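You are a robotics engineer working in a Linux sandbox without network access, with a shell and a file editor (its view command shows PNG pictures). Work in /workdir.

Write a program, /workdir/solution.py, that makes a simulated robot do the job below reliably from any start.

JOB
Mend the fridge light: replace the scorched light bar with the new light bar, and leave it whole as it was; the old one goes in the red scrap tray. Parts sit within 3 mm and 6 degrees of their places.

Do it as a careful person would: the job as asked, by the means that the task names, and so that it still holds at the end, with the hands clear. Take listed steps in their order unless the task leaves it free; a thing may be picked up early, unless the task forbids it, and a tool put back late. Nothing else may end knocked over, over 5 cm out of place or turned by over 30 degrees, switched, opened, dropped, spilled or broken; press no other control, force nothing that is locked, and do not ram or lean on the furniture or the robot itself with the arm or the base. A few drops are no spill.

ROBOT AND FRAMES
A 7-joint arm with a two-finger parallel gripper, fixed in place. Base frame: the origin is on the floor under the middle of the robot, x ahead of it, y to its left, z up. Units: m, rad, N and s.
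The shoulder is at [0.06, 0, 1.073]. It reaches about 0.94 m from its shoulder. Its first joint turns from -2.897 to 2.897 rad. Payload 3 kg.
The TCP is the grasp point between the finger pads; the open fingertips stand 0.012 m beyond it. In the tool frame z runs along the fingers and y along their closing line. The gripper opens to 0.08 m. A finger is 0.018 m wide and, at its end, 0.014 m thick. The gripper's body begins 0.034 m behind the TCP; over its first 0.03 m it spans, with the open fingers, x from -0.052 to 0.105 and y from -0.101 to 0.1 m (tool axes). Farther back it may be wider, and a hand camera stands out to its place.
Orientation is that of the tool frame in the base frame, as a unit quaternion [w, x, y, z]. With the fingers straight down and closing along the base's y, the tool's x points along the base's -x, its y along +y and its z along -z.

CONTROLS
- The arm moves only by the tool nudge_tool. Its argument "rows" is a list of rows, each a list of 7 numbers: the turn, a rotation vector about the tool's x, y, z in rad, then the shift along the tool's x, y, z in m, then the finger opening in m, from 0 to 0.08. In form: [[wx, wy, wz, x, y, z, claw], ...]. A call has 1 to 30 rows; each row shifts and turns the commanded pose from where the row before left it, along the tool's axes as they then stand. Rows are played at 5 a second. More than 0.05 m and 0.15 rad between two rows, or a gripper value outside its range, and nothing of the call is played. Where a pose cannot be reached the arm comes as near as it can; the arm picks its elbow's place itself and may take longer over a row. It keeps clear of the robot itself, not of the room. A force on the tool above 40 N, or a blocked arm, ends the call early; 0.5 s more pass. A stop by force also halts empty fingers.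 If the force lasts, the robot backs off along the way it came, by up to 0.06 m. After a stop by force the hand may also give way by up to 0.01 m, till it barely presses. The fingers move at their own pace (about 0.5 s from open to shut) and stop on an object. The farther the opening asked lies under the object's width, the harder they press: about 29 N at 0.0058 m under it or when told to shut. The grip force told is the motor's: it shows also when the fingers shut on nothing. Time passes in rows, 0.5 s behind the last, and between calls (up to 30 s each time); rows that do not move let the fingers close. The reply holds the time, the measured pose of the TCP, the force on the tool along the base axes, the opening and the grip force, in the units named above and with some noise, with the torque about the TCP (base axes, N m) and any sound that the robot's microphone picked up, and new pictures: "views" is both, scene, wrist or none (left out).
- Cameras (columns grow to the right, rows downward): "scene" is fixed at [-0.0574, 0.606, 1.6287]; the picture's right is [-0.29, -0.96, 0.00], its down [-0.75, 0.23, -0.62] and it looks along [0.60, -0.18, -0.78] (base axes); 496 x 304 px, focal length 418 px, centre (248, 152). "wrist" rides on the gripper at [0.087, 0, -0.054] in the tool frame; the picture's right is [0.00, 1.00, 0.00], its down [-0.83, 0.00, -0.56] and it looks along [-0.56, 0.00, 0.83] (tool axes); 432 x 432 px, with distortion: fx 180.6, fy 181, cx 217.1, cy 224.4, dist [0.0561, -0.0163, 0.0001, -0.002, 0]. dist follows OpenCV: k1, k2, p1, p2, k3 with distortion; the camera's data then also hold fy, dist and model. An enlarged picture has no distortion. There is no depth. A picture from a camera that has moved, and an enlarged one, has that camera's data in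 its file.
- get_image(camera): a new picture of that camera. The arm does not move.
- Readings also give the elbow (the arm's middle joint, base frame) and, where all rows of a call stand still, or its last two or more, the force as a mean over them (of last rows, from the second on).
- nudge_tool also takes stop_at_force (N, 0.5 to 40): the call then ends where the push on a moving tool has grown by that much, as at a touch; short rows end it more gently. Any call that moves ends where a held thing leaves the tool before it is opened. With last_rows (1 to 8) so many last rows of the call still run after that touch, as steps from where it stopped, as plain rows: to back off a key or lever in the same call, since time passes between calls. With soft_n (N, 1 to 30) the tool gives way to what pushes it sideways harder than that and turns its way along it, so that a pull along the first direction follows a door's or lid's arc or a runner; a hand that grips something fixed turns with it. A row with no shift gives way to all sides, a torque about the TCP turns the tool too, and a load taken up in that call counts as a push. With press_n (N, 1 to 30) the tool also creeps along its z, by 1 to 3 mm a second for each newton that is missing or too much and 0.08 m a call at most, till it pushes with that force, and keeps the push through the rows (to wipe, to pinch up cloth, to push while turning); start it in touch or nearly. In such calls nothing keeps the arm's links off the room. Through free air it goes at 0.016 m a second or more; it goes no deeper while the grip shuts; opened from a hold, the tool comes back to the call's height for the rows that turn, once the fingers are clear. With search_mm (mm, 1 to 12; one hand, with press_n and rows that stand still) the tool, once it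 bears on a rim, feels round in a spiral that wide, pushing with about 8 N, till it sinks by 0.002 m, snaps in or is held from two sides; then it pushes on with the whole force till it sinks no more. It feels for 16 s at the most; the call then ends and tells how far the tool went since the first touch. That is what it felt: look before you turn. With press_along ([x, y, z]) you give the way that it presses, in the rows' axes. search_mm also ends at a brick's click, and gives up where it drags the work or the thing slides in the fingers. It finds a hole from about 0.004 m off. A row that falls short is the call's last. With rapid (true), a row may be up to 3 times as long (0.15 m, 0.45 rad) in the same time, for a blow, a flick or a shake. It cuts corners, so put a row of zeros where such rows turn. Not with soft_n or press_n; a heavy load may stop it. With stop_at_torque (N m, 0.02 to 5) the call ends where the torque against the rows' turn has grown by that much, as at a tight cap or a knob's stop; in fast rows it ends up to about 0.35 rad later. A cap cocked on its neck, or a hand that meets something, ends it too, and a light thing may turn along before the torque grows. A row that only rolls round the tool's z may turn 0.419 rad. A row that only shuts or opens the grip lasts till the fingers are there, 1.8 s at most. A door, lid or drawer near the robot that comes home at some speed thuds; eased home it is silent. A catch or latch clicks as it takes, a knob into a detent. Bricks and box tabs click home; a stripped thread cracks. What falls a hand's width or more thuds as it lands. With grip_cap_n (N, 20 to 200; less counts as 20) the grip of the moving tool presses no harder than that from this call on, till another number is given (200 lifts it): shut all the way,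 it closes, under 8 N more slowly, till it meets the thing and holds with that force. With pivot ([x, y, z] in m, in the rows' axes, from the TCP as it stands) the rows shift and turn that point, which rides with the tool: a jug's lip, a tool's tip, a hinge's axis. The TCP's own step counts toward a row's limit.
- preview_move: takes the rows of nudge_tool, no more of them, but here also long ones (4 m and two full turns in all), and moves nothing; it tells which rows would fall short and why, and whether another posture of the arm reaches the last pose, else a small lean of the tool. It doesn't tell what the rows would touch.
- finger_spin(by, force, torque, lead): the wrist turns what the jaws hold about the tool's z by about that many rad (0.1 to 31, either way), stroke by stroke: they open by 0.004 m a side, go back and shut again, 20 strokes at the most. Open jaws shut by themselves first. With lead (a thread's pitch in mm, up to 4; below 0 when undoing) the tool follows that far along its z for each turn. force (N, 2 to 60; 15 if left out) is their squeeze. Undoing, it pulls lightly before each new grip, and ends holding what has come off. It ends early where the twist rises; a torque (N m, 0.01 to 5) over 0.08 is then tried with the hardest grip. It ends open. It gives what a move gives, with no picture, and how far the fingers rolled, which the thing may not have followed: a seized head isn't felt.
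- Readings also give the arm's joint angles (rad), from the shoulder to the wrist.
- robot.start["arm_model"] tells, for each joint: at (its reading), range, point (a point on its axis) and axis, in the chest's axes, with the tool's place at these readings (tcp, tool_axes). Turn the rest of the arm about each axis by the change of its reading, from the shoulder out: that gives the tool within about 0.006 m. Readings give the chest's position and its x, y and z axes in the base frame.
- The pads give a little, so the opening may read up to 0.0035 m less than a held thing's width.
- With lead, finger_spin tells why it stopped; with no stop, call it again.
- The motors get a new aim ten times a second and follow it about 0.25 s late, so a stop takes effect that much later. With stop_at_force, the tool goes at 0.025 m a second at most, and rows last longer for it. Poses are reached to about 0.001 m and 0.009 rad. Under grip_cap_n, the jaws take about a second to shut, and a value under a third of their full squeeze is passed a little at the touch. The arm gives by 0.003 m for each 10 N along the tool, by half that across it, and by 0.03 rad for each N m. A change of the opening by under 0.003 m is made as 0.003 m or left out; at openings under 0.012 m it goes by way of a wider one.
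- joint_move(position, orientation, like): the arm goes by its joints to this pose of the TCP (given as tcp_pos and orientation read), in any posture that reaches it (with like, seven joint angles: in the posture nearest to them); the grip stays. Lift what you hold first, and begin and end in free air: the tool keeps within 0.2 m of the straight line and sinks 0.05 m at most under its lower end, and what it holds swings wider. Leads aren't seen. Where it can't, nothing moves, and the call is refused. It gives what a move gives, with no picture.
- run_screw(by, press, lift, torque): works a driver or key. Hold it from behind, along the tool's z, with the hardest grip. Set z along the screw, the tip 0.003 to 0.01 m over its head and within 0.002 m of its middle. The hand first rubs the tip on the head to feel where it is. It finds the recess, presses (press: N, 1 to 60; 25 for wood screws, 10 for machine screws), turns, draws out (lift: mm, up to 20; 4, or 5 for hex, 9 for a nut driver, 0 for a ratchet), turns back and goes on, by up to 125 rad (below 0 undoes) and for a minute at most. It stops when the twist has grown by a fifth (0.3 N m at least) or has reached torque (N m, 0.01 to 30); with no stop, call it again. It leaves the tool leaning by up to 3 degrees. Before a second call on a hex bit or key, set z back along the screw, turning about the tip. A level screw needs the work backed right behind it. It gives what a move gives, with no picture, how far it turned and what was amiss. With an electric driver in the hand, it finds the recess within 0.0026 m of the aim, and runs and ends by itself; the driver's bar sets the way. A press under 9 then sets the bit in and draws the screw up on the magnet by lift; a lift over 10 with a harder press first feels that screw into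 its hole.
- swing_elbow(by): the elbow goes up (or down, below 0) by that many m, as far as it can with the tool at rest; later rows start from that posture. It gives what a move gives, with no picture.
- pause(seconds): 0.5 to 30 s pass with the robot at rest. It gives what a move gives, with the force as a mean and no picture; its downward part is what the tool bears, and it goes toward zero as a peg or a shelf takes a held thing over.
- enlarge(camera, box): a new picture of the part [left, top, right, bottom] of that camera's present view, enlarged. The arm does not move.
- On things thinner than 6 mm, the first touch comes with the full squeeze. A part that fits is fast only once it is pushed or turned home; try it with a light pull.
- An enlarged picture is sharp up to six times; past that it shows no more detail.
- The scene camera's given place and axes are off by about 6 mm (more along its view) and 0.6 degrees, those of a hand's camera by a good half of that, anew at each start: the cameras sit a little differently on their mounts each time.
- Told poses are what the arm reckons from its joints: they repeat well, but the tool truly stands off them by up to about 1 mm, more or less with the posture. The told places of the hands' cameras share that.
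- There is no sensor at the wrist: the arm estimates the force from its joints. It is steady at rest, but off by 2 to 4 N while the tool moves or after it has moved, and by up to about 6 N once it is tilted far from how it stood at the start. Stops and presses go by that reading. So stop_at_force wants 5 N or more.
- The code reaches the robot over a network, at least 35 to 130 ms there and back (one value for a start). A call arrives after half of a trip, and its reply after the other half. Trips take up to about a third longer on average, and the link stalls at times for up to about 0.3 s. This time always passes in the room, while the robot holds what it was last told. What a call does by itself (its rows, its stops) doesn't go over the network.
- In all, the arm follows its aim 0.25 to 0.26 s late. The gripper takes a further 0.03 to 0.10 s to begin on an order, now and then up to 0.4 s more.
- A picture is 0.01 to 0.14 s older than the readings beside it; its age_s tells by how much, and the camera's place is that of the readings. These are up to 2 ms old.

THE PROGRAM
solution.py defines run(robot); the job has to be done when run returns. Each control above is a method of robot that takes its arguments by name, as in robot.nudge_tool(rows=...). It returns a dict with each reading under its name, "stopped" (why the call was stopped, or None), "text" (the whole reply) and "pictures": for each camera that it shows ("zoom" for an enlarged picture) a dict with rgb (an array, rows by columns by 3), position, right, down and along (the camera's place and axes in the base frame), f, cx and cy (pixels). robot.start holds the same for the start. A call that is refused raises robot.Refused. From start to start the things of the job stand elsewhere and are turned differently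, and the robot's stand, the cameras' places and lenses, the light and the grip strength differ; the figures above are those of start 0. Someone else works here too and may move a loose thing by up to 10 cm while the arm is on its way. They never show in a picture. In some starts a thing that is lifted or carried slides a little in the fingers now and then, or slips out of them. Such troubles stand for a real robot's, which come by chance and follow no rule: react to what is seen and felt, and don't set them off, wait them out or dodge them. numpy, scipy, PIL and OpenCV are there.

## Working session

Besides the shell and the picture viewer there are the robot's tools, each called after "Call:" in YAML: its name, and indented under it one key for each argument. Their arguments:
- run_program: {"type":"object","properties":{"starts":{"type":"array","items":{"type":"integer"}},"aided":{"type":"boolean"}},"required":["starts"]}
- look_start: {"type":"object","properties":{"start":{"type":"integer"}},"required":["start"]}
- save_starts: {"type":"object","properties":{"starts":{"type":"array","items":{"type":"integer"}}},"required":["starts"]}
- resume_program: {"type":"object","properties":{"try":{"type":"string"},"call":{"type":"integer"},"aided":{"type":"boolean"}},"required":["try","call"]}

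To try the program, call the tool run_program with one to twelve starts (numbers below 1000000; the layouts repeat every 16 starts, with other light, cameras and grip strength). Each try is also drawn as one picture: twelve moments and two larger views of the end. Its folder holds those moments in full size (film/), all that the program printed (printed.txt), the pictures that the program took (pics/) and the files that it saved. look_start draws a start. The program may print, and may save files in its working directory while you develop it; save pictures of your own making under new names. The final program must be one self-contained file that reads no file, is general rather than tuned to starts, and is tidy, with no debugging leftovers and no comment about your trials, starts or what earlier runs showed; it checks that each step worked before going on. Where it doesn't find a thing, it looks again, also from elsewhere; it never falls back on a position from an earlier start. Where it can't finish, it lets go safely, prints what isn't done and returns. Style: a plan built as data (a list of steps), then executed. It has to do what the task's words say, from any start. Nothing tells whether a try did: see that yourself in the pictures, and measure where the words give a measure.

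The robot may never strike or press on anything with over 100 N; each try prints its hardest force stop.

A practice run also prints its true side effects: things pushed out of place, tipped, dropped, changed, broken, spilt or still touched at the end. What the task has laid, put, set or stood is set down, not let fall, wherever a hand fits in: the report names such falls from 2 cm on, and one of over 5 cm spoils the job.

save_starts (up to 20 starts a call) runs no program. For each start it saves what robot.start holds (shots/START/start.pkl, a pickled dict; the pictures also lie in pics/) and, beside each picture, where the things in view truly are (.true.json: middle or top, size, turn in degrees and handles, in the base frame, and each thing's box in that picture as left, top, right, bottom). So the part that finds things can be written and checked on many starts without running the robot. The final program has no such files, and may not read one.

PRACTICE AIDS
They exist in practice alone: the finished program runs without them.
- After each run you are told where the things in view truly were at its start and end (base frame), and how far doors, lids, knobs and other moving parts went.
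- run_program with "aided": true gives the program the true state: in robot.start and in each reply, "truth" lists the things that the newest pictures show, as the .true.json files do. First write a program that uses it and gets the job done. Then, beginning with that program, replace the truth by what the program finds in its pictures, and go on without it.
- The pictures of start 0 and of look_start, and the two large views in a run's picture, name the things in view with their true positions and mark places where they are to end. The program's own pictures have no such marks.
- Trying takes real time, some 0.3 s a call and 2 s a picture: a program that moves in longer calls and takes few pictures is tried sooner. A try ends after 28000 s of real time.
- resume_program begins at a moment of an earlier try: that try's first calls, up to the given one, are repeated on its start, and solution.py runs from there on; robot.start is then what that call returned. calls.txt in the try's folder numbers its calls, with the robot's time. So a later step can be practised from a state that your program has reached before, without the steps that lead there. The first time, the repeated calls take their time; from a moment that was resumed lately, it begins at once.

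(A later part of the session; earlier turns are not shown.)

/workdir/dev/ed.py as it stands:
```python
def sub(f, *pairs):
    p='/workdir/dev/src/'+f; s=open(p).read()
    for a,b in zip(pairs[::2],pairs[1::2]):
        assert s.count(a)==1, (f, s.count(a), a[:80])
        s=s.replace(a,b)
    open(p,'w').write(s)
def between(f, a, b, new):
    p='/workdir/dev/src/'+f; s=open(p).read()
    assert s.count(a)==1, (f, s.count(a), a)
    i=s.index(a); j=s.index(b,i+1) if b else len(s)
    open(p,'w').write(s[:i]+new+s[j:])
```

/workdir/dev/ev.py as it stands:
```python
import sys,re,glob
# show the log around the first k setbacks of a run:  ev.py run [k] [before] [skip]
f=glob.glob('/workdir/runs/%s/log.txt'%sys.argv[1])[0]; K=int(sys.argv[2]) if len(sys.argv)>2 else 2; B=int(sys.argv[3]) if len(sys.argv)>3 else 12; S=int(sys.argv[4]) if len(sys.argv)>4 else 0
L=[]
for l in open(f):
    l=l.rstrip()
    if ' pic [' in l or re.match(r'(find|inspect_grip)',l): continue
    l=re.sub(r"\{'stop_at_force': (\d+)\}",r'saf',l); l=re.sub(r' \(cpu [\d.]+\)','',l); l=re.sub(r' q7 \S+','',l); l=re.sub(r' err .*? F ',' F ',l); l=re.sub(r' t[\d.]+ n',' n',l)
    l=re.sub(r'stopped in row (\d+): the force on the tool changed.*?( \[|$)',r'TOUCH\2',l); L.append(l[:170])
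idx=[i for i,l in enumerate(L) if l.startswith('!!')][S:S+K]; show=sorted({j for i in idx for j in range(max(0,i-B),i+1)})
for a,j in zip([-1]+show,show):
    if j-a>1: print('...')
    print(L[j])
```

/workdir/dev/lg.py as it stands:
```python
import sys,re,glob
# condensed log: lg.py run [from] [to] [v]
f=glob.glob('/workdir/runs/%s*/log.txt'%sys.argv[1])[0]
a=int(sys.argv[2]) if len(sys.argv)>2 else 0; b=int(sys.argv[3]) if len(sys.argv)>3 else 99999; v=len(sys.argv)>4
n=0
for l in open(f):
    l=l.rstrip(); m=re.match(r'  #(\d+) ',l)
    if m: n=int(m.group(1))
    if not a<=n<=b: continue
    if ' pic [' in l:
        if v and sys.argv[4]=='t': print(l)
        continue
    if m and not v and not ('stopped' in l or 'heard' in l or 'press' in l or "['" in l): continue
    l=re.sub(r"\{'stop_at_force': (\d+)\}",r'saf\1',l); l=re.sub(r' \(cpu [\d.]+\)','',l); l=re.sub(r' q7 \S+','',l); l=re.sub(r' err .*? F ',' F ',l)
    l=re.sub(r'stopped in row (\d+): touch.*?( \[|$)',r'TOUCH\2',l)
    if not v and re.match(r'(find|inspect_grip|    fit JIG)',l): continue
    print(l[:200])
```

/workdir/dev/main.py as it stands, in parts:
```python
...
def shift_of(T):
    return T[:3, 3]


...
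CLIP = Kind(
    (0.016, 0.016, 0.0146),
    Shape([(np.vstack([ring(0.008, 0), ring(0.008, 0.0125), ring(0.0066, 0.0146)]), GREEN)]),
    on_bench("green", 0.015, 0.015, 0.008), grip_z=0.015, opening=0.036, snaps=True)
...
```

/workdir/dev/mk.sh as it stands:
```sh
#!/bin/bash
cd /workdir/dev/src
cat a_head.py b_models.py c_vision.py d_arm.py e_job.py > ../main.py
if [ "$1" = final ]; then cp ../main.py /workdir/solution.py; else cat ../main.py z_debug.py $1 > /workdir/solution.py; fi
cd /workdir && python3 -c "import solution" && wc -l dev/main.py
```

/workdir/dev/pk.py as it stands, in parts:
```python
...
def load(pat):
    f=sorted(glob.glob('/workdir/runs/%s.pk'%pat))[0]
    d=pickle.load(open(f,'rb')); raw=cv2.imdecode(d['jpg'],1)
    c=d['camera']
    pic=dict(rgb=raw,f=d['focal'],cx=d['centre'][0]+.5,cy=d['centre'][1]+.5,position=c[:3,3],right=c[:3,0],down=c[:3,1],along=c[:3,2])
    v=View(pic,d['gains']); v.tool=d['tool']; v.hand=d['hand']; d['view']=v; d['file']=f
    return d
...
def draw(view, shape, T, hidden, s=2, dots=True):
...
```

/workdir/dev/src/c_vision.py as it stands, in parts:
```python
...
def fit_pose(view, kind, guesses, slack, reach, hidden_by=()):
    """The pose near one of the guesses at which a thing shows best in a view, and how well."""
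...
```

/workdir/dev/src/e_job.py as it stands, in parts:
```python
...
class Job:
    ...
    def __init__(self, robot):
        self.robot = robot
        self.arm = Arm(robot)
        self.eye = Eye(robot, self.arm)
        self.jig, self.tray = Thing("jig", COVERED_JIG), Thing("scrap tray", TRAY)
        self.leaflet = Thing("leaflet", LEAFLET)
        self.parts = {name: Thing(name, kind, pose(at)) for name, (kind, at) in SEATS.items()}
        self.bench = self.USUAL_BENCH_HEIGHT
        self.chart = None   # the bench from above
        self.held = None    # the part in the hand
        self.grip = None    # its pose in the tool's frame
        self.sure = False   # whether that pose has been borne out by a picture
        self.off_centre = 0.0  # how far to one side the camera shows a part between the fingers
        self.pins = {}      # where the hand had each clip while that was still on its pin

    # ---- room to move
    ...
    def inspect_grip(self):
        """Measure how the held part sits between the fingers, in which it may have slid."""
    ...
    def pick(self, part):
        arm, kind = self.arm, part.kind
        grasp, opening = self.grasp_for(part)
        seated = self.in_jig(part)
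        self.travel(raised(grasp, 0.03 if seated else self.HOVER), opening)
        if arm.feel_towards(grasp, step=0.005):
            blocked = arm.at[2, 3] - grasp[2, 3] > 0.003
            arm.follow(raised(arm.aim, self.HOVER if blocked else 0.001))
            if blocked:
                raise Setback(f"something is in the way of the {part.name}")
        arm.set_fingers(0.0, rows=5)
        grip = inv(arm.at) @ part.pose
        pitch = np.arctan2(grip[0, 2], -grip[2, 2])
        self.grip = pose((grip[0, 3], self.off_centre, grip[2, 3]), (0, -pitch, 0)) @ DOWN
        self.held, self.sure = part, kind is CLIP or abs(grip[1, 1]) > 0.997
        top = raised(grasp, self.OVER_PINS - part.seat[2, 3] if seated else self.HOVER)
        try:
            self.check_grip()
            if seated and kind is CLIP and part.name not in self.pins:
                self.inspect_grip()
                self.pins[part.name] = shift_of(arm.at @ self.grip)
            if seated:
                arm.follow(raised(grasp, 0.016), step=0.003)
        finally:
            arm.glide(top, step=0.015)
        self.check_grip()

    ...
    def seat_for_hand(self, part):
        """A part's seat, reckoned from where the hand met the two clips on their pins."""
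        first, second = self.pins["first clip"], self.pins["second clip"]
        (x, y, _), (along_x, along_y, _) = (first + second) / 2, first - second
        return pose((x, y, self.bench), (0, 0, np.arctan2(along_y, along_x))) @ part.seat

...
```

Call:
run_program:
  starts: [25,12]
  aided: true

```text
start 25: the program ran to its end; ended at 323 s after 205 calls; force stops 0; side effects: none; picture: runs/013_start25/film.png
truly, at the start (base frame, m): new light bar middle [0.307, 0.55, 0.746], turned -134.0 degrees; reflector middle [0.307, 0.732, 0.792], turned -45.0 degrees; diffuser middle [0.307, 0.732, 0.802], turned -45.0 degrees; push clip middle [0.268, 0.772, 0.804], turned -45.0 degrees; push clip middle [0.347, 0.692, 0.804], turned -45.0 degrees; light cover middle [0.307, 0.732, 0.795], turned -45.0 degrees; red scrap tray top [0.543, 0.554, 0.744], turned 119.0 degrees
truly, at the end (base frame, m): new light bar middle [0.308, 0.732, 0.78], turned -45.0 degrees; reflector middle [0.307, 0.732, 0.792], turned -45.0 degrees; diffuser middle [0.306, 0.732, 0.802], turned -45.0 degrees; push clip middle [0.268, 0.772, 0.804], turned -45.0 degrees; push clip middle [0.347, 0.692, 0.804], turned -45.0 degrees; light cover middle [0.307, 0.732, 0.795], turned -45.0 degrees; scorched light bar middle [0.543, 0.555, 0.75], turned -61.0 degrees; red scrap tray top [0.543, 0.554, 0.744], turned 119.0 degrees
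calls 205 pics 48

start 12: the program ran to its end; ended at 421 s after 266 calls; force stops 0; side effects: none; picture: runs/013_start12/film.png
truly, at the start (base frame, m): new light bar middle [0.441, 0.698, 0.746], turned -21.0 degrees; reflector middle [0.237, 0.732, 0.792], turned -45.0 degrees; diffuser middle [0.237, 0.732, 0.802], turned -45.0 degrees; push clip middle [0.197, 0.771, 0.804], turned -45.0 degrees; push clip middle [0.276, 0.692, 0.804], turned -45.0 degrees; light cover middle [0.237, 0.732, 0.795], turned -45.0 degrees; red scrap tray top [0.546, 0.554, 0.744], turned -123.0 degrees
truly, at the end (base frame, m): new light bar middle [0.237, 0.733, 0.78], turned 135.0 degrees; reflector middle [0.236, 0.732, 0.792], turned -45.0 degrees; diffuser middle [0.235, 0.732, 0.802], turned -45.0 degrees; push clip middle [0.197, 0.771, 0.804], turned -48.0 degrees; push clip middle [0.276, 0.692, 0.804], turned -45.0 degrees; light cover middle [0.237, 0.732, 0.795], turned -45.0 degrees; scorched light bar middle [0.546, 0.554, 0.75], turned -123.0 degrees; red scrap tray top [0.546, 0.554, 0.744], turned -123.0 degrees
calls 266 pics 71 ['the arm was stopped on its way', 'the arm was stopped on its way', 'the reflector sits badly in the hand', 'the cover does not go into its seat']
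```

```bash
cd /workdir && grep -h -E "pins|search_mm|press_n" runs/013_start*/log.txt | sed -E "s/ err .* F / F /; s/ q7 \S+//" | cut -c1-330
```

```text
   pins {'first clip': array([54.79, -0.06, 56.21]), 'second clip': array([-57.67,  -0.12,  56.02])} inject [-1.86  1.18  0.  ]
  #152 t243.9 n2 {'press_n': 8, 'search_mm': 3} at 11.5 0.3 51.1 | 1 9 7  F [1.1, -1.3, 0.2] w23.4/0 g35 stopped in row 2: it sank and bears again, or is held from t ['the tool went since the first touch: [0.0011, -0.0031, -0.0302]']
   pins {'first clip': array([54.75, -0.08, 56.21]), 'second clip': array([-57.71,  -0.14,  56.02])} inject [-2.11  0.62  0.  ]
   pins {'first clip': array([54.75, -0.08, 56.21]), 'second clip': array([-57.71,  -0.14,  56.02])} inject [ 0.81 -2.05  0.  ]
   pins {'first clip': array([54.53,  0.03, 56.21]), 'second clip': array([-57.93,  -0.03,  56.02])} inject [1.03 1.95 0.  ]
  #206 t329.0 n2 {'press_n': 8, 'search_mm': 3} at -56.6 -0.0 73.0 | 6 -4 2  F [3.5, 0.8, 0.5] w15.2/0 g35 stopped in row 2: it sank and bears again, or is held from t ['the tool went since the first touch: [-0.0019, -0.002, -0.0067]']
  #207 t330.8 n6 {'press_n': 28} at -56.2 0.2 71.4 | 9 -1 0  F [1.1, -15.8, 28.3] w15.2/0 g35  ['heard: snap']
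   pins {'first clip': array([54.58, -0.21, 56.21]), 'second clip': array([-57.88,  -0.37,  56.02])} inject [-2.13 -0.54  0.  ]
  #222 t354.7 n2 {'press_n': 8, 'search_mm': 3} at 55.6 0.0 73.0 | 9 -5 1  F [0.6, 0.2, 1.9] w15.2/0 g35 stopped in row 2: it sank and bears again, or is held from t ['the tool went since the first touch: [0.0021, -0.0024, -0.0065]']
  #223 t356.5 n6 {'press_n': 28} at 55.3 -0.4 71.6 | 9 -5 1  F [-4.6, -15.0, 27.3] w15.2/0 g35  ['heard: snap']
   pins {'first clip': array([54.68, -0.  , 56.21]), 'second clip': array([-57.78,  -0.09,  56.02])} inject [-0.84 -2.03  0.  ]
   pins {'first clip': array([54.46, -0.11, 56.21]), 'second clip': array([-58.  ,  -0.16,  56.02])} inject [-1.57  1.54  0.  ]
  #254 t401.5 n6 {'press_n': 28} at -4.6 2.6 68.5 | -1 2 4  F [-2.1, -12.7, 28.4] w50.5/0 g35  
   pins {'first clip': array([54.46, -0.11, 56.21]), 'second clip': array([-58.  ,  -0.16,  56.02])} inject [ 0.85 -2.03  0.  ]
  #261 t411.8 n6 {'press_n': 28} at -0.6 -0.2 65.4 | -3 12 -2  F [1.4, -9.9, 28.4] w50.5/0 g35  ['heard: snap']
   pins {'first clip': array([56.17, -0.36, 56.65]), 'second clip': array([-57.75,  -0.35,  55.44])} inject [-2.15 -0.45  0.  ]
  #122 t194.6 n2 {'press_n': 8, 'search_mm': 3} at 0.2 0.6 50.6 | -1 -39 -1  F [0.6, -0.4, 1.9] w23.2/0 g39 stopped in row 2: it sank and bears again, or is held from t ['the tool went since the first touch: [0.0033, -0.0026, -0.0302]']
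   pins {'first clip': array([56.23, -0.79, 56.64]), 'second clip': array([-57.7 ,  -0.79,  55.44])} inject [-0.13 -2.2   0.  ]
  #137 t219.6 n2 {'press_n': 8, 'search_mm': 3} at 0.4 -1.0 62.5 | -1 2 2  F [1.9, -2.0, 3.0] w32.8/0 g39 stopped in row 2: it sank and bears again, or is held from t ['the tool went since the first touch: [0.0019, -0.0005, -0.018]']
   pins {'first clip': array([56.37, -0.64, 56.64]), 'second clip': array([-57.55,  -0.57,  55.44])} inject [-0.75 -2.07  0.  ]
  #152 t242.9 n2 {'press_n': 8, 'search_mm': 3} at -56.1 -0.1 73.0 | 8 8 -1  F [-0.5, -2.0, 2.5] w15.1/0 g39 stopped in row 2: it sank and bears again, or is held from t ['the tool went since the first touch: [0.0023, -0.0006, -0.0065]']
  #153 t244.7 n6 {'press_n': 28} at -55.8 -0.2 71.6 | 7 9 -1  F [-6.3, -21.9, 28.6] w15.1/0 g39  ['heard: snap']
   pins {'first clip': array([55.43, -0.54, 56.64]), 'second clip': array([-58.49,  -0.66,  55.44])} inject [-2.18 -0.32  0.  ]
  #168 t268.4 n2 {'press_n': 8, 'search_mm': 3} at 54.2 -0.6 72.6 | 7 3 -2  F [-0.7, -0.4, 3.3] w14.8/0 g40 stopped in row 2: it sank and bears again, or is held from t ['the tool went since the first touch: [0.0017, -0.0027, -0.0065]']
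  #169 t270.1 n6 {'press_n': 28} at 54.4 -0.4 71.3 | 7 3 -2  F [-6.6, -15.9, 27.5] w14.8/0 g39  ['heard: snap']
   pins {'first clip': array([56.09, -0.58, 56.64]), 'second clip': array([-57.83,  -0.53,  55.44])} inject [-1.22 -1.83  0.  ]
   pins {'first clip': array([56.08, -0.2 , 56.64]), 'second clip': array([-57.84,  -0.2 ,  55.44])} inject [ 0.13 -2.2   0.  ]
  #200 t314.2 n6 {'press_n': 28} at -0.6 0.2 66.9 | -4 5 -3  F [1.2, -11.7, 28.1] w50.5/0 g39  ['heard: snap']
```

```bash
cd /workdir && python3 dev/ev.py 013_start12 4 9
```

```text
...
  #95 n12  at -0.4 0.5 124.5 | -2 4 2  F [-0.2, 0.4, -1.1] w79.9/80 g0
    fit JIG sup 0.98  at 0.1 -0.2 -0.0 | 0 -0 -1  moved 0.1 -0.2 -0.0 | 0 -0 -1
    fit SCORCHED_BAR sup 0.81  at -0.0 -0.4 34.0 | 0 -0 2  moved 0.1 -0.6 -0.0 | 0 -0 1
pick scorched bar
  #97 n4  at 0.1 -0.2 80.8 | -2 4 3  F [0.7, -1.0, -0.2] w37.6/38 g0
  #98 n7 saf at 0.2 0.3 50.8 | -2 4 3  F [1.5, 0.3, 0.3] w37.6/38 g0
  #99 n5  at -0.1 0.2 50.8 | 2 -4 3  F [1.9, -0.2, 0.9] w23.4/0 g35
  #100 n6  at 0.2 -0.4 66.2 | 2 -6 3  F [0.5, -1.0, -0.8] w23.4/0 g36
  #101 n2  at -1.0 -0.3 95.8 | 3 -3 3  F [0.3, -0.5, -0.7] w0.0/0 g27 stopped in row 2: the held thing left the tool; the commande
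!! Setback the arm was stopped on its way
...
    fit NEW_BAR sup 1.00  at -0.7 0.1 34.0 | -0 -0 7  moved -0.7 0.1 -0.0 | -0 -0 7
move reflector seat
  #157 n12  at -199.0 -151.7 68.0 | 3 8 4  F [0.1, -1.4, -0.7] w54.5/54 g0
    fit REFLECTOR sup 0.91  at -199.0 -150.8 0.5 | -0 -3 2  moved 0.2 0.1 0.2 | 0 -2 1
pick reflector
  #159 n3  at -198.0 -151.4 67.4 | 3 8 4  F [0.4, -0.9, -1.2] w54.5/54 g0
  #160 n11 saf at -198.7 -151.3 15.6 | 1 9 4  F [-0.2, -1.5, 0.4] w54.5/54 g0
  #161 n5  at -198.5 -150.8 16.0 | 5 4 6  F [0.4, -0.3, 0.0] w33.0/0 g35
  #162 n4  at -198.4 -150.8 67.7 | 5 4 6  F [0.6, -0.3, -0.6] w0.0/0 g27 stopped in row 4: the held thing left the tool; the commande
!! Setback the arm was stopped on its way
...
  #168 n5  at -198.3 -150.9 15.5 | 5 4 6  F [1.3, -0.2, -0.8] w33.0/0 g35
  #169 n4  at -197.8 -150.7 67.7 | 5 4 6  F [0.7, -1.5, 0.0] w33.0/0 g35
   grip 0.3 0.1 14.4 | 0 9 0
fit
   pins {'first clip': array([54.75, -0.08, 56.21]), 'second clip': array([-57.71,  -0.14,  56.02])} inject [-2.11  0.62  0.  ]
  #170 n11  at -3.4 1.1 92.6 | 4 6 6  F [1.3, -0.3, -2.0] w33.0/0 g35
    fit REFLECTOR sup 0.65  at -5.1 0.8 74.1 | 5 54 6  moved -1.6 -0.0 -3.9 | 0 57 -0
    fit REFLECTOR sup 0.83  at -4.3 0.5 72.2 | -2 2 9  moved -0.7 -0.3 -5.8 | -6 5 4
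   grip 1.0 0.3 20.2 | 6 4 -4
!! Setback the reflector sits badly in the hand
...
   pins {'first clip': array([54.46, -0.11, 56.21]), 'second clip': array([-58.  ,  -0.16,  56.02])} inject [-1.57  1.54  0.  ]
  #249 n8  at -3.5 1.6 110.2 | -2 -1 4  F [-0.2, -0.2, -1.1] w50.5/0 g35
    fit COVER sup 0.97  at -3.8 1.2 78.4 | 0 -1 4  moved -0.2 -0.0 0.3 | 0 1 -0
   grip -0.0 0.1 31.5 | -0 -1 0
  #251 n8 saf at -3.7 2.0 72.2 | -1 -3 4  F [0.6, -0.6, 0.2] w50.5/0 g35
  #252 n1 saf at -3.8 2.0 69.2 | -1 -3 4  F [0.4, -0.5, 0.4] w50.5/0 g35
  #253 n6 saf at -4.1 2.1 68.7 | -1 -3 4  F [-0.5, -1.6, 0.4] w50.5/0 g35 TOUCH
  #254 n6 {'press_n': 28} at -4.6 2.6 68.5 | -1 2 4  F [-2.1, -12.7, 28.4] w50.5/0 g35
  #255 n7  at -3.8 1.5 92.5 | -2 -1 4  F [0.0, 0.0, -1.8] w50.5/0 g35
!! Setback the cover does not go into its seat
```

```bash
cd /workdir && cat > dev/t4.py <<'E'
import sys; sys.path.insert(0,'dev')
from pk import *
ims=[]
for f in sorted(glob.glob('runs/01[23]*/fit/*CLIP.pk')):
    d=load(f[5:-3]); sl=d['slack']
    if sl[0]!=.003: continue
    out=[]
    for zs in (0.003,0.00002):
        T,s=fit_pose(d['view'],CLIP,d['guess'],(0.003,2e-5,zs,2e-4,0.002,1e-5),0.002,d['hidden'])
        e=inv(d['guess'])@T; out.append('%5.1f %5.1f s%.2f'%(e[0,3]*1e3,e[2,3]*1e3,s))
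    print(f[5:16],f[21:24],' | '.join(out))
    if len(ims)<4 and ('013_start25' in f or '012_start24' in f) and len(ims)<4:
        im=draw(d['view'],CLIP.shape,d['T'],d['hidden'],1); ims.append(cv2.resize(im,(432,432)))
cv2.imwrite('pics/m1.png',np.hstack(ims))
E
python3 dev/t4.py
```

```text
012_start18 056  -0.1   1.1 s1.00 |  -1.5   0.0 s1.00
012_start18 071   0.7   1.1 s1.00 |  -0.7   0.0 s1.00
012_start20 056  -0.7   1.1 s1.00 |  -2.2   0.0 s1.00
012_start20 071   1.1   0.9 s1.00 |  -0.2   0.0 s1.00
012_start20 161  -0.1   0.3 s1.00 |  -0.5   0.0 s1.00
012_start20 177   0.6  -0.3 s0.89 |   1.1  -0.0 s0.89
012_start22 056  -0.3   0.3 s1.00 |  -0.7   0.0 s1.00
012_start22 071   0.6   0.5 s1.00 |   0.0   0.0 s1.00
012_start22 157  -0.4   0.3 s1.00 |  -0.8   0.0 s1.00
012_start22 173   0.0   0.1 s1.00 |  -0.1   0.0 s1.00
012_start23 056   0.2   1.0 s1.00 |  -1.1   0.0 s1.00
012_start23 071   1.4   0.8 s0.80 |   0.4   0.0 s0.81
012_start23 152   0.3   0.3 s1.00 |  -0.1   0.0 s1.00
012_start23 168   0.1   0.1 s1.00 |  -0.0   0.0 s1.00
012_start23 173  -0.1  -0.1 s1.00 |   0.0  -0.0 s1.00
012_start24 056   0.2   0.7 s1.00 |  -0.7   0.0 s1.00
012_start24 071   2.1   0.9 s0.88 |   1.1   0.0 s0.87
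012_start24 147   0.5  -0.2 s0.94 |   0.7  -0.0 s0.94
012_start24 152   0.0   0.0 s0.87 |   0.0   0.0 s0.87
012_start24 157  -0.0  -0.0 s0.93 |  -0.0  -0.0 s0.93
012_start24 173   0.7   0.0 s0.92 |   0.7   0.0 s0.92
012_start25 056   0.1   0.6 s0.93 |  -0.5   0.0 s0.93
012_start25 071   1.2   0.7 s0.93 |   0.4   0.0 s0.95
012_start25 157   0.1  -0.3 s0.95 |   0.5  -0.0 s0.95
012_start25 173   0.9  -0.2 s0.93 |   1.2  -0.0 s0.93
012_start25 178   0.1   0.0 s0.93 |   0.0   0.0 s0.93
012_start25 183  -0.0  -0.0 s0.93 |   0.0  -0.0 s0.93
012_start25 188   0.0   0.0 s0.93 |  -0.0   0.0 s0.93
012_start25 193  -0.0  -0.0 s0.93 |  -0.0  -0.0 s0.93
012_start25 198   0.0   0.0 s0.93 |  -0.0   0.0 s0.93
012_start25 203  -0.0  -0.0 s0.93 |  -0.0  -0.0 s0.93
012_start25 208   0.0   0.0 s0.93 |   0.0   0.0 s0.93
012_start25 213   0.0   0.0 s0.93 |  -0.0   0.0 s0.93
012_start25 218  -0.0  -0.0 s0.93 |  -0.0  -0.0 s0.93
012_start25 223  -0.2  -0.2 s0.93 |   0.0  -0.0 s0.93
012_start26 056   0.0   0.7 s1.00 |  -0.9   0.0 s1.00
012_start26 071   0.9   0.8 s1.00 |  -0.0   0.0 s1.00
012_start26 167  -0.3   0.0 s1.00 |  -0.4   0.0 s1.00
012_start26 183  -0.2   0.2 s0.89 |  -0.4   0.0 s0.89
012_start27 056  -0.8  -0.3 s1.00 |  -0.3  -0.0 s1.00
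012_start27 071   0.9   0.4 s1.00 |   0.4   0.0 s1.00
012_start27 147  -0.1   0.0 s0.94 |  -0.1   0.0 s0.94
012_start27 163  -0.2   0.5 s1.00 |  -0.8   0.0 s1.00
012_start27 168  -0.0  -0.0 s1.00 |  -0.0  -0.0 s1.00
013_start12 053  -1.3   0.2 s1.00 |  -1.5   0.0 s1.00
013_start12 057   0.8   0.4 s1.00 |   0.3   0.0 s1.00
013_start12 069  -0.7   0.0 s1.00 |  -0.8   0.0 s1.00
013_start12 073   1.5   0.8 s1.00 |   0.5   0.0 s1.00
013_start12 202  -0.3   0.3 s1.00 |  -0.7   0.0 s1.00
013_start12 219  -0.1   0.2 s1.00 |  -0.3   0.0 s1.00
013_start25 053   0.3   0.7 s1.00 |  -0.8   0.0 s1.00
013_start25 057   0.0  -0.1 s1.00 |   0.1  -0.0 s1.00
013_start25 069   0.6  -0.6 s1.00 |   1.5  -0.0 s1.00
013_start25 073   1.9   1.2 s1.00 |   0.6   0.0 s0.92
013_start25 149   0.1  -0.2 s1.00 |   0.3  -0.0 s1.00
013_start25 165   0.4  -0.3 s1.00 |   0.7  -0.0 s1.00
```

View /workdir/pics/m1.png

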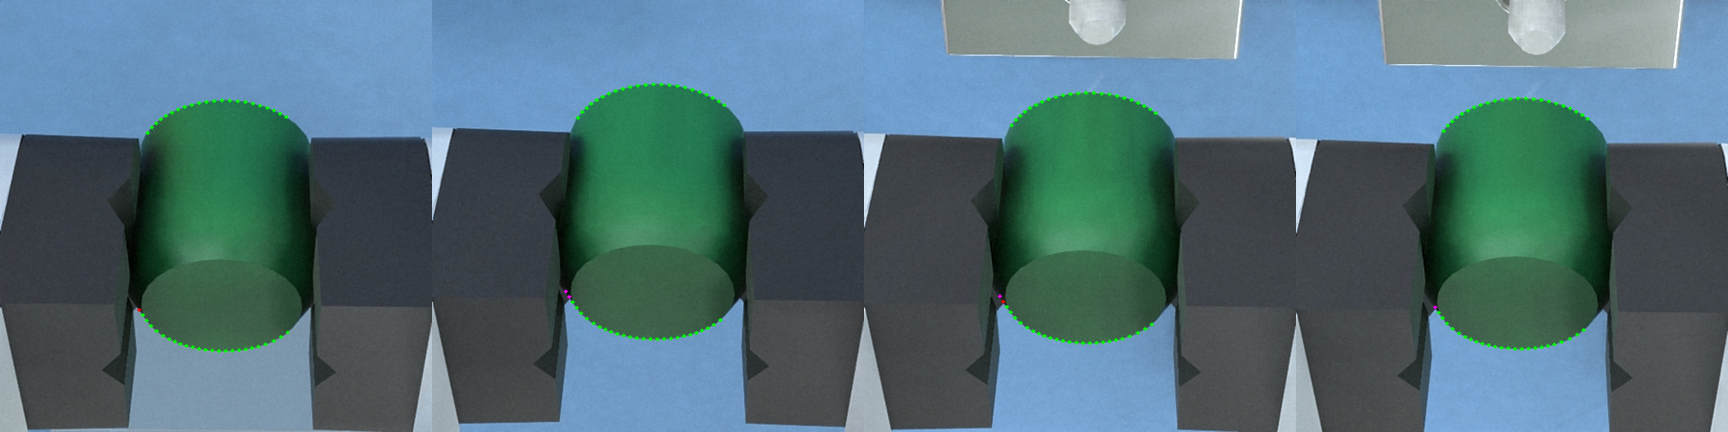

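```bash
cd /workdir && PYTHONPATH=dev python3 - <<'E'
from ed import *
sub('e_job.py','''            if seated and kind is CLIP and part.name not in self.pins:
                self.inspect_grip()
                self.pins[part.name] = shift_of(arm.at @ self.grip)
            if seated:
''','''            if seated:
                self.met.setdefault(part.name, shift_of(arm.at @ self.grip))
''',
'''        self.pins = {}      # where the hand had each clip while that was still on its pin
''','''        self.met = {}       # where the hand first met each of the light's parts
''',
'''self.pins["first clip"], self.pins["second clip"]''','''self.met["first clip"], self.met["second clip"]''')
E
dev/mk.sh
```

```text
1114 dev/main.py
```

Call:
run_program:
  starts: [13,14,15,21,28,29,30,31,32,33,34,35]
  aided: true

```text
start 13: the program ran to its end; ended at 305 s after 203 calls; force stops 0; side effects: none; picture: runs/014_start13/film.png
truly, at the start (base frame, m): new light bar middle [0.509, 0.642, 0.746], turned -168.0 degrees; reflector middle [0.202, 0.697, 0.792], turned -45.0 degrees; diffuser middle [0.202, 0.697, 0.802], turned -45.0 degrees; push clip middle [0.162, 0.736, 0.804], turned -45.0 degrees; light cover middle [0.202, 0.697, 0.795], turned -45.0 degrees; red scrap tray top [0.338, 0.412, 0.744], turned -11.0 degrees; scrap tray middle [0.338, 0.412, 0.752], turned -11.0 degrees
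truly, at the end (base frame, m): new light bar middle [0.201, 0.697, 0.78], turned 135.0 degrees; reflector middle [0.202, 0.697, 0.792], turned -45.0 degrees; diffuser middle [0.202, 0.697, 0.802], turned -45.0 degrees; push clip middle [0.162, 0.736, 0.804], turned -45.0 degrees; push clip middle [0.241, 0.657, 0.804], turned -45.0 degrees; light cover middle [0.202, 0.697, 0.795], turned -45.0 degrees; scorched light bar middle [0.338, 0.412, 0.75], turned -12.0 degrees; red scrap tray top [0.338, 0.412, 0.744], turned -11.0 degrees; scrap tray middle [0.338, 0.412, 0.752], turned -11.0 degrees
calls 203 pics 46

start 14: the program ran to its end; ended at 325 s after 203 calls; force stops 0; side effects: none; picture: runs/014_start14/film.png
truly, at the start (base frame, m): new light bar middle [0.497, 0.573, 0.746], turned -5.0 degrees; reflector middle [0.307, 0.661, 0.792], turned -45.0 degrees; diffuser middle [0.307, 0.661, 0.802], turned -45.0 degrees; push clip middle [0.268, 0.701, 0.804], turned -45.0 degrees; push clip middle [0.347, 0.622, 0.804], turned -45.0 degrees; light cover middle [0.307, 0.661, 0.795], turned -45.0 degrees; red scrap tray top [0.424, 0.384, 0.744], turned -84.0 degrees; scrap tray middle [0.424, 0.384, 0.752], turned -84.0 degrees
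truly, at the end (base frame, m): new light bar middle [0.307, 0.661, 0.78], turned -45.0 degrees; reflector middle [0.308, 0.662, 0.792], turned -45.0 degrees; diffuser middle [0.308, 0.662, 0.802], turned -45.0 degrees; push clip middle [0.268, 0.701, 0.804], turned -43.0 degrees; push clip middle [0.347, 0.622, 0.804], turned -46.0 degrees; light cover middle [0.307, 0.661, 0.795], turned -45.0 degrees; scorched light bar middle [0.424, 0.385, 0.75], turned -84.0 degrees; red scrap tray top [0.424, 0.385, 0.744], turned -84.0 degrees; scrap tray middle [0.424, 0.385, 0.752], turned -84.0 degrees
calls 203 pics 46

start 15: the program ran to its end; ended at 310 s after 203 calls; force stops 0; side effects: none; picture: runs/014_start15/film.png
truly, at the start (base frame, m): new light bar middle [0.592, 0.336, 0.746], turned 106.0 degrees; reflector middle [0.485, 0.4, 0.792], turned -90.0 degrees; diffuser middle [0.485, 0.4, 0.802], turned -90.0 degrees; push clip middle [0.485, 0.456, 0.804], turned -90.0 degrees; push clip middle [0.485, 0.344, 0.804], turned -90.0 degrees; light cover middle [0.485, 0.4, 0.795], turned -90.0 degrees; scorched light bar middle [0.485, 0.4, 0.78], turned -90.0 degrees; red scrap tray top [0.649, 0.106, 0.744], turned 16.0 degrees; scrap tray middle [0.649, 0.106, 0.752], turned 16.0 degrees; leaflet middle [0.772, 0.537, 0.873], turned -86.0 degrees
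truly, at the end (base frame, m): new light bar middle [0.485, 0.401, 0.78], turned 90.0 degrees; reflector middle [0.486, 0.401, 0.792], turned -90.0 degrees; diffuser middle [0.485, 0.401, 0.802], turned -90.0 degrees; push clip middle [0.485, 0.456, 0.804], turned -90.0 degrees; push clip middle [0.485, 0.344, 0.804], turned -90.0 degrees; light cover middle [0.485, 0.4, 0.795], turned -90.0 degrees; scorched light bar middle [0.649, 0.106, 0.75], turned -164.0 degrees; red scrap tray top [0.649, 0.106, 0.744], turned 16.0 degrees
calls 203 pics 46

start 21: the program ran to its end; ended at 31 s after 14 calls; force stops 0; side effects: none; picture: runs/014_start21/film.png
truly, at the start (base frame, m): new light bar middle [0.424, 0.517, 0.746], turned -80.0 degrees; reflector middle [0.272, 0.626, 0.792], turned -45.0 degrees; diffuser middle [0.272, 0.626, 0.802], turned -45.0 degrees; push clip middle [0.233, 0.665, 0.804], turned -45.0 degrees; push clip middle [0.312, 0.586, 0.804], turned -45.0 degrees; light cover middle [0.272, 0.626, 0.795], turned -45.0 degrees; scorched light bar middle [0.272, 0.626, 0.78], turned -45.0 degrees; red scrap tray top [0.296, 0.381, 0.744], turned -48.0 degrees; scrap tray middle [0.296, 0.381, 0.752], turned -48.0 degrees
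truly, at the end (base frame, m): new light bar middle [0.424, 0.517, 0.746], turned -80.0 degrees; reflector middle [0.272, 0.626, 0.792], turned -45.0 degrees; diffuser middle [0.272, 0.626, 0.802], turned -45.0 degrees; push clip middle [0.233, 0.665, 0.804], turned -45.0 degrees; push clip middle [0.312, 0.586, 0.804], turned -45.0 degrees; light cover middle [0.272, 0.626, 0.795], turned -45.0 degrees; scorched light bar middle [0.272, 0.626, 0.78], turned -45.0 degrees; red scrap tray top [0.296, 0.381, 0.744], turned -48.0 degrees; scrap tray middle [0.296, 0.381, 0.752], turned -48.0 degrees
Stopped: the jig does not show clearly.
Not done: find the light, the tray and the new bar; take the cover off; take the diffuser out; pull the first clip; pull the second clip; lift the reflector off; lay the scorched bar in the scrap tray; set the new bar on the pins; put the reflector back; push the second clip home; push the first clip home; put the diffuser back; snap the cover on.
calls 14 pics 6 ['the jig does not show clearly']

start 28: the program ran to its end; ended at 345 s after 215 calls; force stops 1, the hardest at 40 N; side effects: none; picture: runs/014_start28/film.png
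truly, at the start (base frame, m): new light bar middle [0.441, 0.698, 0.746], turned -21.0 degrees; reflector middle [0.237, 0.732, 0.792], turned -45.0 degrees; diffuser middle [0.237, 0.732, 0.802], turned -45.0 degrees; push clip middle [0.197, 0.771, 0.804], turned -45.0 degrees; push clip middle [0.276, 0.692, 0.804], turned -45.0 degrees; light cover middle [0.237, 0.732, 0.795], turned -45.0 degrees; red scrap tray top [0.546, 0.554, 0.744], turned -123.0 degrees; scrap tray middle [0.546, 0.554, 0.752], turned -123.0 degrees
truly, at the end (base frame, m): new light bar middle [0.237, 0.733, 0.78], turned 135.0 degrees; reflector middle [0.237, 0.732, 0.792], turned -45.0 degrees; diffuser middle [0.237, 0.733, 0.802], turned -45.0 degrees; push clip middle [0.197, 0.771, 0.804], turned -47.0 degrees; push clip middle [0.276, 0.692, 0.804], turned -45.0 degrees; light cover middle [0.237, 0.732, 0.795], turned -45.0 degrees; scorched light bar middle [0.547, 0.553, 0.75], turned -123.0 degrees; red scrap tray top [0.546, 0.554, 0.744], turned -123.0 degrees
calls 215 pics 50 ['the second clip does not go into its seat']

start 29: the program ran to its end; ended at 315 s after 203 calls; force stops 0; side effects: none; picture: runs/014_start29/film.png
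truly, at the start (base frame, m): new light bar middle [0.509, 0.642, 0.746], turned -168.0 degrees; reflector middle [0.202, 0.697, 0.792], turned -45.0 degrees; diffuser middle [0.202, 0.697, 0.802], turned -45.0 degrees; push clip middle [0.162, 0.736, 0.804], turned -45.0 degrees; light cover middle [0.202, 0.697, 0.795], turned -45.0 degrees; scorched light bar middle [0.202, 0.697, 0.78], turned -45.0 degrees; red scrap tray top [0.338, 0.412, 0.744], turned -11.0 degrees; scrap tray middle [0.338, 0.412, 0.752], turned -11.0 degrees
truly, at the end (base frame, m): new light bar middle [0.201, 0.697, 0.78], turned 135.0 degrees; reflector middle [0.201, 0.697, 0.792], turned -45.0 degrees; diffuser middle [0.202, 0.697, 0.802], turned -45.0 degrees; push clip middle [0.162, 0.736, 0.804], turned -44.0 degrees; push clip middle [0.241, 0.657, 0.804], turned -46.0 degrees; light cover middle [0.202, 0.697, 0.795], turned -45.0 degrees; scorched light bar middle [0.338, 0.412, 0.75], turned -12.0 degrees; red scrap tray top [0.338, 0.412, 0.744], turned -11.0 degrees; scrap tray middle [0.338, 0.412, 0.752], turned -11.0 degrees
calls 203 pics 46

start 30: the program ran to its end; ended at 324 s after 210 calls; force stops 0; side effects: none; picture: runs/014_start30/film.png
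truly, at the start (base frame, m): new light bar middle [0.497, 0.573, 0.746], turned -5.0 degrees; reflector middle [0.307, 0.661, 0.792], turned -45.0 degrees; diffuser middle [0.307, 0.661, 0.802], turned -45.0 degrees; push clip middle [0.268, 0.701, 0.804], turned -45.0 degrees; push clip middle [0.347, 0.622, 0.804], turned -45.0 degrees; light cover middle [0.307, 0.661, 0.795], turned -45.0 degrees; scorched light bar middle [0.307, 0.661, 0.78], turned -45.0 degrees; red scrap tray top [0.424, 0.384, 0.744], turned -84.0 degrees; scrap tray middle [0.424, 0.384, 0.752], turned -84.0 degrees
truly, at the end (base frame, m): new light bar middle [0.308, 0.661, 0.78], turned -45.0 degrees; reflector middle [0.308, 0.661, 0.792], turned -45.0 degrees; diffuser middle [0.308, 0.661, 0.802], turned -45.0 degrees; push clip middle [0.268, 0.701, 0.804], turned -47.0 degrees; push clip middle [0.347, 0.622, 0.804], turned -46.0 degrees; light cover middle [0.307, 0.661, 0.795], turned -45.0 degrees; scorched light bar middle [0.424, 0.384, 0.75], turned -84.0 degrees; red scrap tray top [0.424, 0.385, 0.744], turned -84.0 degrees; scrap tray middle [0.424, 0.385, 0.752], turned -84.0 degrees
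calls 210 pics 47 ['the arm was stopped on its way']

start 31: the program ran to its end; ended at 325 s after 203 calls; force stops 0; side effects: none; picture: runs/014_start31/film.png
truly, at the start (base frame, m): new light bar middle [0.592, 0.336, 0.746], turned 106.0 degrees; reflector middle [0.485, 0.4, 0.792], turned -90.0 degrees; diffuser middle [0.485, 0.4, 0.802], turned -90.0 degrees; push clip middle [0.485, 0.456, 0.804], turned -90.0 degrees; push clip middle [0.485, 0.344, 0.804], turned -90.0 degrees; light cover middle [0.485, 0.4, 0.795], turned -90.0 degrees; red scrap tray top [0.649, 0.106, 0.744], turned 16.0 degrees; scrap tray middle [0.649, 0.106, 0.752], turned 16.0 degrees
truly, at the end (base frame, m): new light bar middle [0.486, 0.399, 0.78], turned 90.0 degrees; reflector middle [0.486, 0.401, 0.792], turned -90.0 degrees; diffuser middle [0.485, 0.4, 0.802], turned -90.0 degrees; push clip middle [0.485, 0.456, 0.804], turned -90.0 degrees; push clip middle [0.485, 0.344, 0.804], turned -91.0 degrees; light cover middle [0.485, 0.4, 0.795], turned -90.0 degrees; scorched light bar middle [0.649, 0.105, 0.75], turned -164.0 degrees; red scrap tray top [0.649, 0.106, 0.744], turned 16.0 degrees
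calls 203 pics 46

start 32: the program ran to its end; ended at 355 s after 217 calls; force stops 0; side effects: none; picture: runs/014_start32/film.png
truly, at the start (base frame, m): new light bar middle [0.74, 0.565, 0.746], turned 85.0 degrees; reflector middle [0.414, 0.626, 0.792], turned -45.0 degrees; diffuser middle [0.414, 0.626, 0.802], turned -45.0 degrees; push clip middle [0.374, 0.665, 0.804], turned -45.0 degrees; push clip middle [0.453, 0.586, 0.804], turned -45.0 degrees; light cover middle [0.414, 0.626, 0.795], turned -45.0 degrees; scorched light bar middle [0.414, 0.626, 0.78], turned -45.0 degrees; red scrap tray top [0.502, 0.373, 0.744], turned -63.0 degrees
truly, at the end (base frame, m): new light bar middle [0.414, 0.626, 0.78], turned 135.0 degrees; reflector middle [0.415, 0.626, 0.792], turned -45.0 degrees; diffuser middle [0.415, 0.626, 0.802], turned -45.0 degrees; push clip middle [0.374, 0.665, 0.804], turned -45.0 degrees; push clip middle [0.453, 0.586, 0.804], turned -45.0 degrees; light cover middle [0.414, 0.626, 0.795], turned -45.0 degrees; scorched light bar middle [0.502, 0.373, 0.75], turned -63.0 degrees; red scrap tray top [0.503, 0.373, 0.744], turned -63.0 degrees; scrap tray middle [0.503, 0.373, 0.752], turned -63.0 degrees; leaflet middle [0.581, 0.82, 0.873], turned -32.0 degrees
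calls 217 pics 49

start 33: the program ran to its end; ended at 351 s after 217 calls; force stops 0; side effects: none; picture: runs/014_start33/film.png
truly, at the start (base frame, m): new light bar middle [0.353, 0.587, 0.746], turned 34.0 degrees; reflector middle [0.272, 0.697, 0.792], turned -45.0 degrees; diffuser middle [0.272, 0.697, 0.802], turned -45.0 degrees; push clip middle [0.233, 0.736, 0.804], turned -45.0 degrees; push clip middle [0.312, 0.657, 0.804], turned -45.0 degrees; light cover middle [0.272, 0.697, 0.795], turned -45.0 degrees; scorched light bar middle [0.272, 0.697, 0.78], turned -45.0 degrees; red scrap tray top [0.603, 0.637, 0.744], turned -1.0 degrees
truly, at the end (base frame, m): new light bar middle [0.272, 0.697, 0.78], turned 135.0 degrees; reflector middle [0.272, 0.697, 0.792], turned -45.0 degrees; diffuser middle [0.272, 0.697, 0.802], turned -45.0 degrees; push clip middle [0.233, 0.736, 0.803], turned -46.0 degrees; push clip middle [0.312, 0.657, 0.804], turned -46.0 degrees; light cover middle [0.272, 0.697, 0.795], turned -45.0 degrees; scorched light bar middle [0.592, 0.634, 0.75], turned 170.0 degrees; red scrap tray top [0.603, 0.637, 0.744], turned -1.0 degrees
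calls 217 pics 49

start 34: the program ran to its end; ended at 307 s after 203 calls; force stops 0; side effects: none; picture: runs/014_start34/film.png
truly, at the start (base frame, m): new light bar middle [0.551, 0.542, 0.746], turned 44.0 degrees; reflector middle [0.343, 0.626, 0.792], turned -45.0 degrees; diffuser middle [0.343, 0.626, 0.802], turned -45.0 degrees; push clip middle [0.303, 0.665, 0.804], turned -45.0 degrees; push clip middle [0.382, 0.586, 0.804], turned -45.0 degrees; light cover middle [0.343, 0.626, 0.795], turned -45.0 degrees; scorched light bar middle [0.343, 0.626, 0.78], turned -45.0 degrees; red scrap tray top [0.473, 0.373, 0.744], turned -34.0 degrees
truly, at the end (base frame, m): new light bar middle [0.342, 0.626, 0.78], turned -45.0 degrees; reflector middle [0.343, 0.626, 0.792], turned -45.0 degrees; diffuser middle [0.343, 0.627, 0.802], turned -45.0 degrees; push clip middle [0.303, 0.665, 0.804], turned -45.0 degrees; push clip middle [0.382, 0.586, 0.804], turned -48.0 degrees; light cover middle [0.343, 0.626, 0.795], turned -45.0 degrees; scorched light bar middle [0.474, 0.374, 0.75], turned -34.0 degrees; red scrap tray top [0.473, 0.373, 0.744], turned -34.0 degrees; scrap tray middle [0.473, 0.373, 0.752], turned -34.0 degrees
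calls 203 pics 46

start 35: the program ran to its end; ended at 308 s after 203 calls; force stops 0; side effects: none; picture: runs/014_start35/film.png
truly, at the start (base frame, m): new light bar middle [0.82, 0.13, 0.746], turned -174.0 degrees; reflector middle [0.635, 0.45, 0.792], turned -90.0 degrees; diffuser middle [0.635, 0.45, 0.802], turned -90.0 degrees; push clip middle [0.635, 0.506, 0.804], turned -90.0 degrees; push clip middle [0.635, 0.394, 0.804], turned -90.0 degrees; light cover middle [0.635, 0.45, 0.795], turned -90.0 degrees; scorched light bar middle [0.635, 0.45, 0.78], turned -90.0 degrees; red scrap tray top [0.598, 0.106, 0.744], turned -70.0 degrees; scrap tray middle [0.598, 0.106, 0.752], turned -70.0 degrees
truly, at the end (base frame, m): new light bar middle [0.635, 0.45, 0.78], turned -90.0 degrees; reflector middle [0.635, 0.45, 0.792], turned -90.0 degrees; diffuser middle [0.635, 0.451, 0.802], turned -90.0 degrees; push clip middle [0.635, 0.506, 0.804], turned -90.0 degrees; push clip middle [0.635, 0.394, 0.804], turned -91.0 degrees; light cover middle [0.635, 0.45, 0.795], turned -90.0 degrees; scorched light bar middle [0.599, 0.106, 0.75], turned -70.0 degrees; red scrap tray top [0.598, 0.107, 0.744], turned -70.0 degrees; leaflet middle [0.887, 0.421, 0.873], turned -75.0 degrees
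calls 203 pics 46
```

```bash
cd /workdir && python3 dev/lg.py 014_start21 0 20 v | cut -c1-190; echo; python3 dev/ev.py 014_start28 1 12; echo;  python3 dev/ev.py 014_start30 1 5; ls runs/014_start21/pics | head -20
```

```text
hunt
  #1 t3.2 n13  at 369.8 343.9 1099.7 | 258 114 -2293  F [0.7, 0.4, 1.0] w80.1/80 g0
    matches white [[0.849, 0.344, 0.871, -0.634], [0.391, 0.879, 0.736, -0.784], [0.259, 0.294, 0.561, -0.684], [0.244, 0.494, 0.766, -0.584]]
    fit LEAFLET sup 0.76  at 346.0 871.8 740.0 | -0 0 -625  moved 1.1 1.3 -0.0 | -0 0 9
    matches white [[0.389, 0.277, 0.633, 2.3], [0.245, 0.247, 0.668, 1.6], [0.216, 0.279, 0.645, 2.9], [0.159, 0.262, 0.703, 1.0]]
    fit COVERED_JIG sup 0.88  at 273.1 634.9 741.4 | 0 -1 2350  moved 4.0 1.4 1.4 | -1 -0 50
calibrate
  #5 t11.6 n18  at -3.2 40.4 125.3 | 2 1 -1499  F [0.3, 1.1, 0.4] w80.1/80 g0
  #7 t17.6 n26  at -2.9 -39.9 125.4 | 4 -3 1497  F [0.3, 1.0, 0.3] w80.1/80 g0
  #9 t21.1 n14  at 0.4 -0.1 125.3 | -2 -1 -3  F [-0.4, 0.9, 0.9] w80.1/80 g0
  #11 t23.1 n6 saf6 at 0.3 0.6 96.5 | -2 -1 -1  F [-0.2, 1.9, 0.7] w19.8/20 g0
  #12 t25.2 n12 saf6 at -0.2 0.6 87.3 | -2 -1 -1  F [-0.8, 0.8, 1.1] w19.8/20 g0 stopped in row 7: the force on the tool changed by as much a
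  #13 t26.0 n1  at 0.6 -0.3 124.9 | 4 2 -3  F [1.2, 0.4, 0.1] w80.1/80 g0
!! Stuck the jig does not show clearly
withdraw
  #14 t31.1 n20  at 45.9 -89.6 360.5 | 123 198 -1092  F [1.3, 1.1, -0.3] w80.1/80 g0

...
  #144 n5  at 162.2 52.2 16.2 | 2 1 -1  F [-0.4, -0.1, -0.1] w15.2/0 g39
  #145 n4  at 162.7 51.7 67.1 | -0 0 -1  F [0.3, -0.1, -2.7] w15.2/0 g38
   grip -0.4 0.8 15.7 | 0 1 0
fit
  #146 n10  at -57.1 0.2 94.4 | 2 1 -1  F [-2.2, -0.4, -1.0] w15.2/0 g39
    fit CLIP sup 0.88  at -56.9 0.3 78.8 | 1 2 -1  moved -0.4 0.0 0.2 | -0 0 -0
   grip 0.0 0.8 15.5 | 0 1 0
  #148 n3 saf at -57.1 0.4 83.7 | 2 1 -1  F [-1.3, -0.1, 0.3] w15.2/0 g39
  #149 n3 saf at -56.2 0.3 75.7 | -0 0 -1  F [-1.1, -0.1, -0.6] w15.2/0 g39
  #150 n6 saf at -56.5 0.4 73.5 | 2 1 -1  F [-1.4, 0.2, 1.8] w15.2/0 g39 TOUCH
  #151 n6 {'press_n': 28} at -56.6 0.5 73.1 | 6 2 -3  F [-4.8, -15.0, 27.8] w15.2/0 g39
  #152 n5  at -56.5 0.5 77.9 | 2 1 -1  F [-1.0, 1.0, -2.2] w15.2/0 g39
!! Setback the second clip does not go into its seat

...
pick cover
  #189 n3  at 1.1 -138.0 84.2 | 0 4 0  F [-2.4, 1.8, 0.0] w74.1/74 g0
  #190 n11 saf at 1.2 -137.2 32.7 | 0 4 0  F [-0.1, -0.4, -0.7] w74.1/74 g0
  #191 n5  at 1.3 -137.2 32.5 | 0 4 0  F [-0.1, -0.4, -0.7] w50.4/0 g39
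  #192 n4  at 1.7 -138.0 84.7 | -2 -1 0  F [-0.2, 0.1, 0.1] w0.0/0 g28 stopped in row 4: the held thing left the tool; the commande
!! Setback the arm was stopped on its way
000_scene.json
000_scene.png
000_wrist.json
000_wrist.png
002_zoom.json
002_zoom.png
003_zoom.json
003_zoom.png
005_zoom.json
005_zoom.png
007_zoom.json
007_zoom.png
010_zoom.json
010_zoom.png
012_zoom.json
012_zoom.png
```

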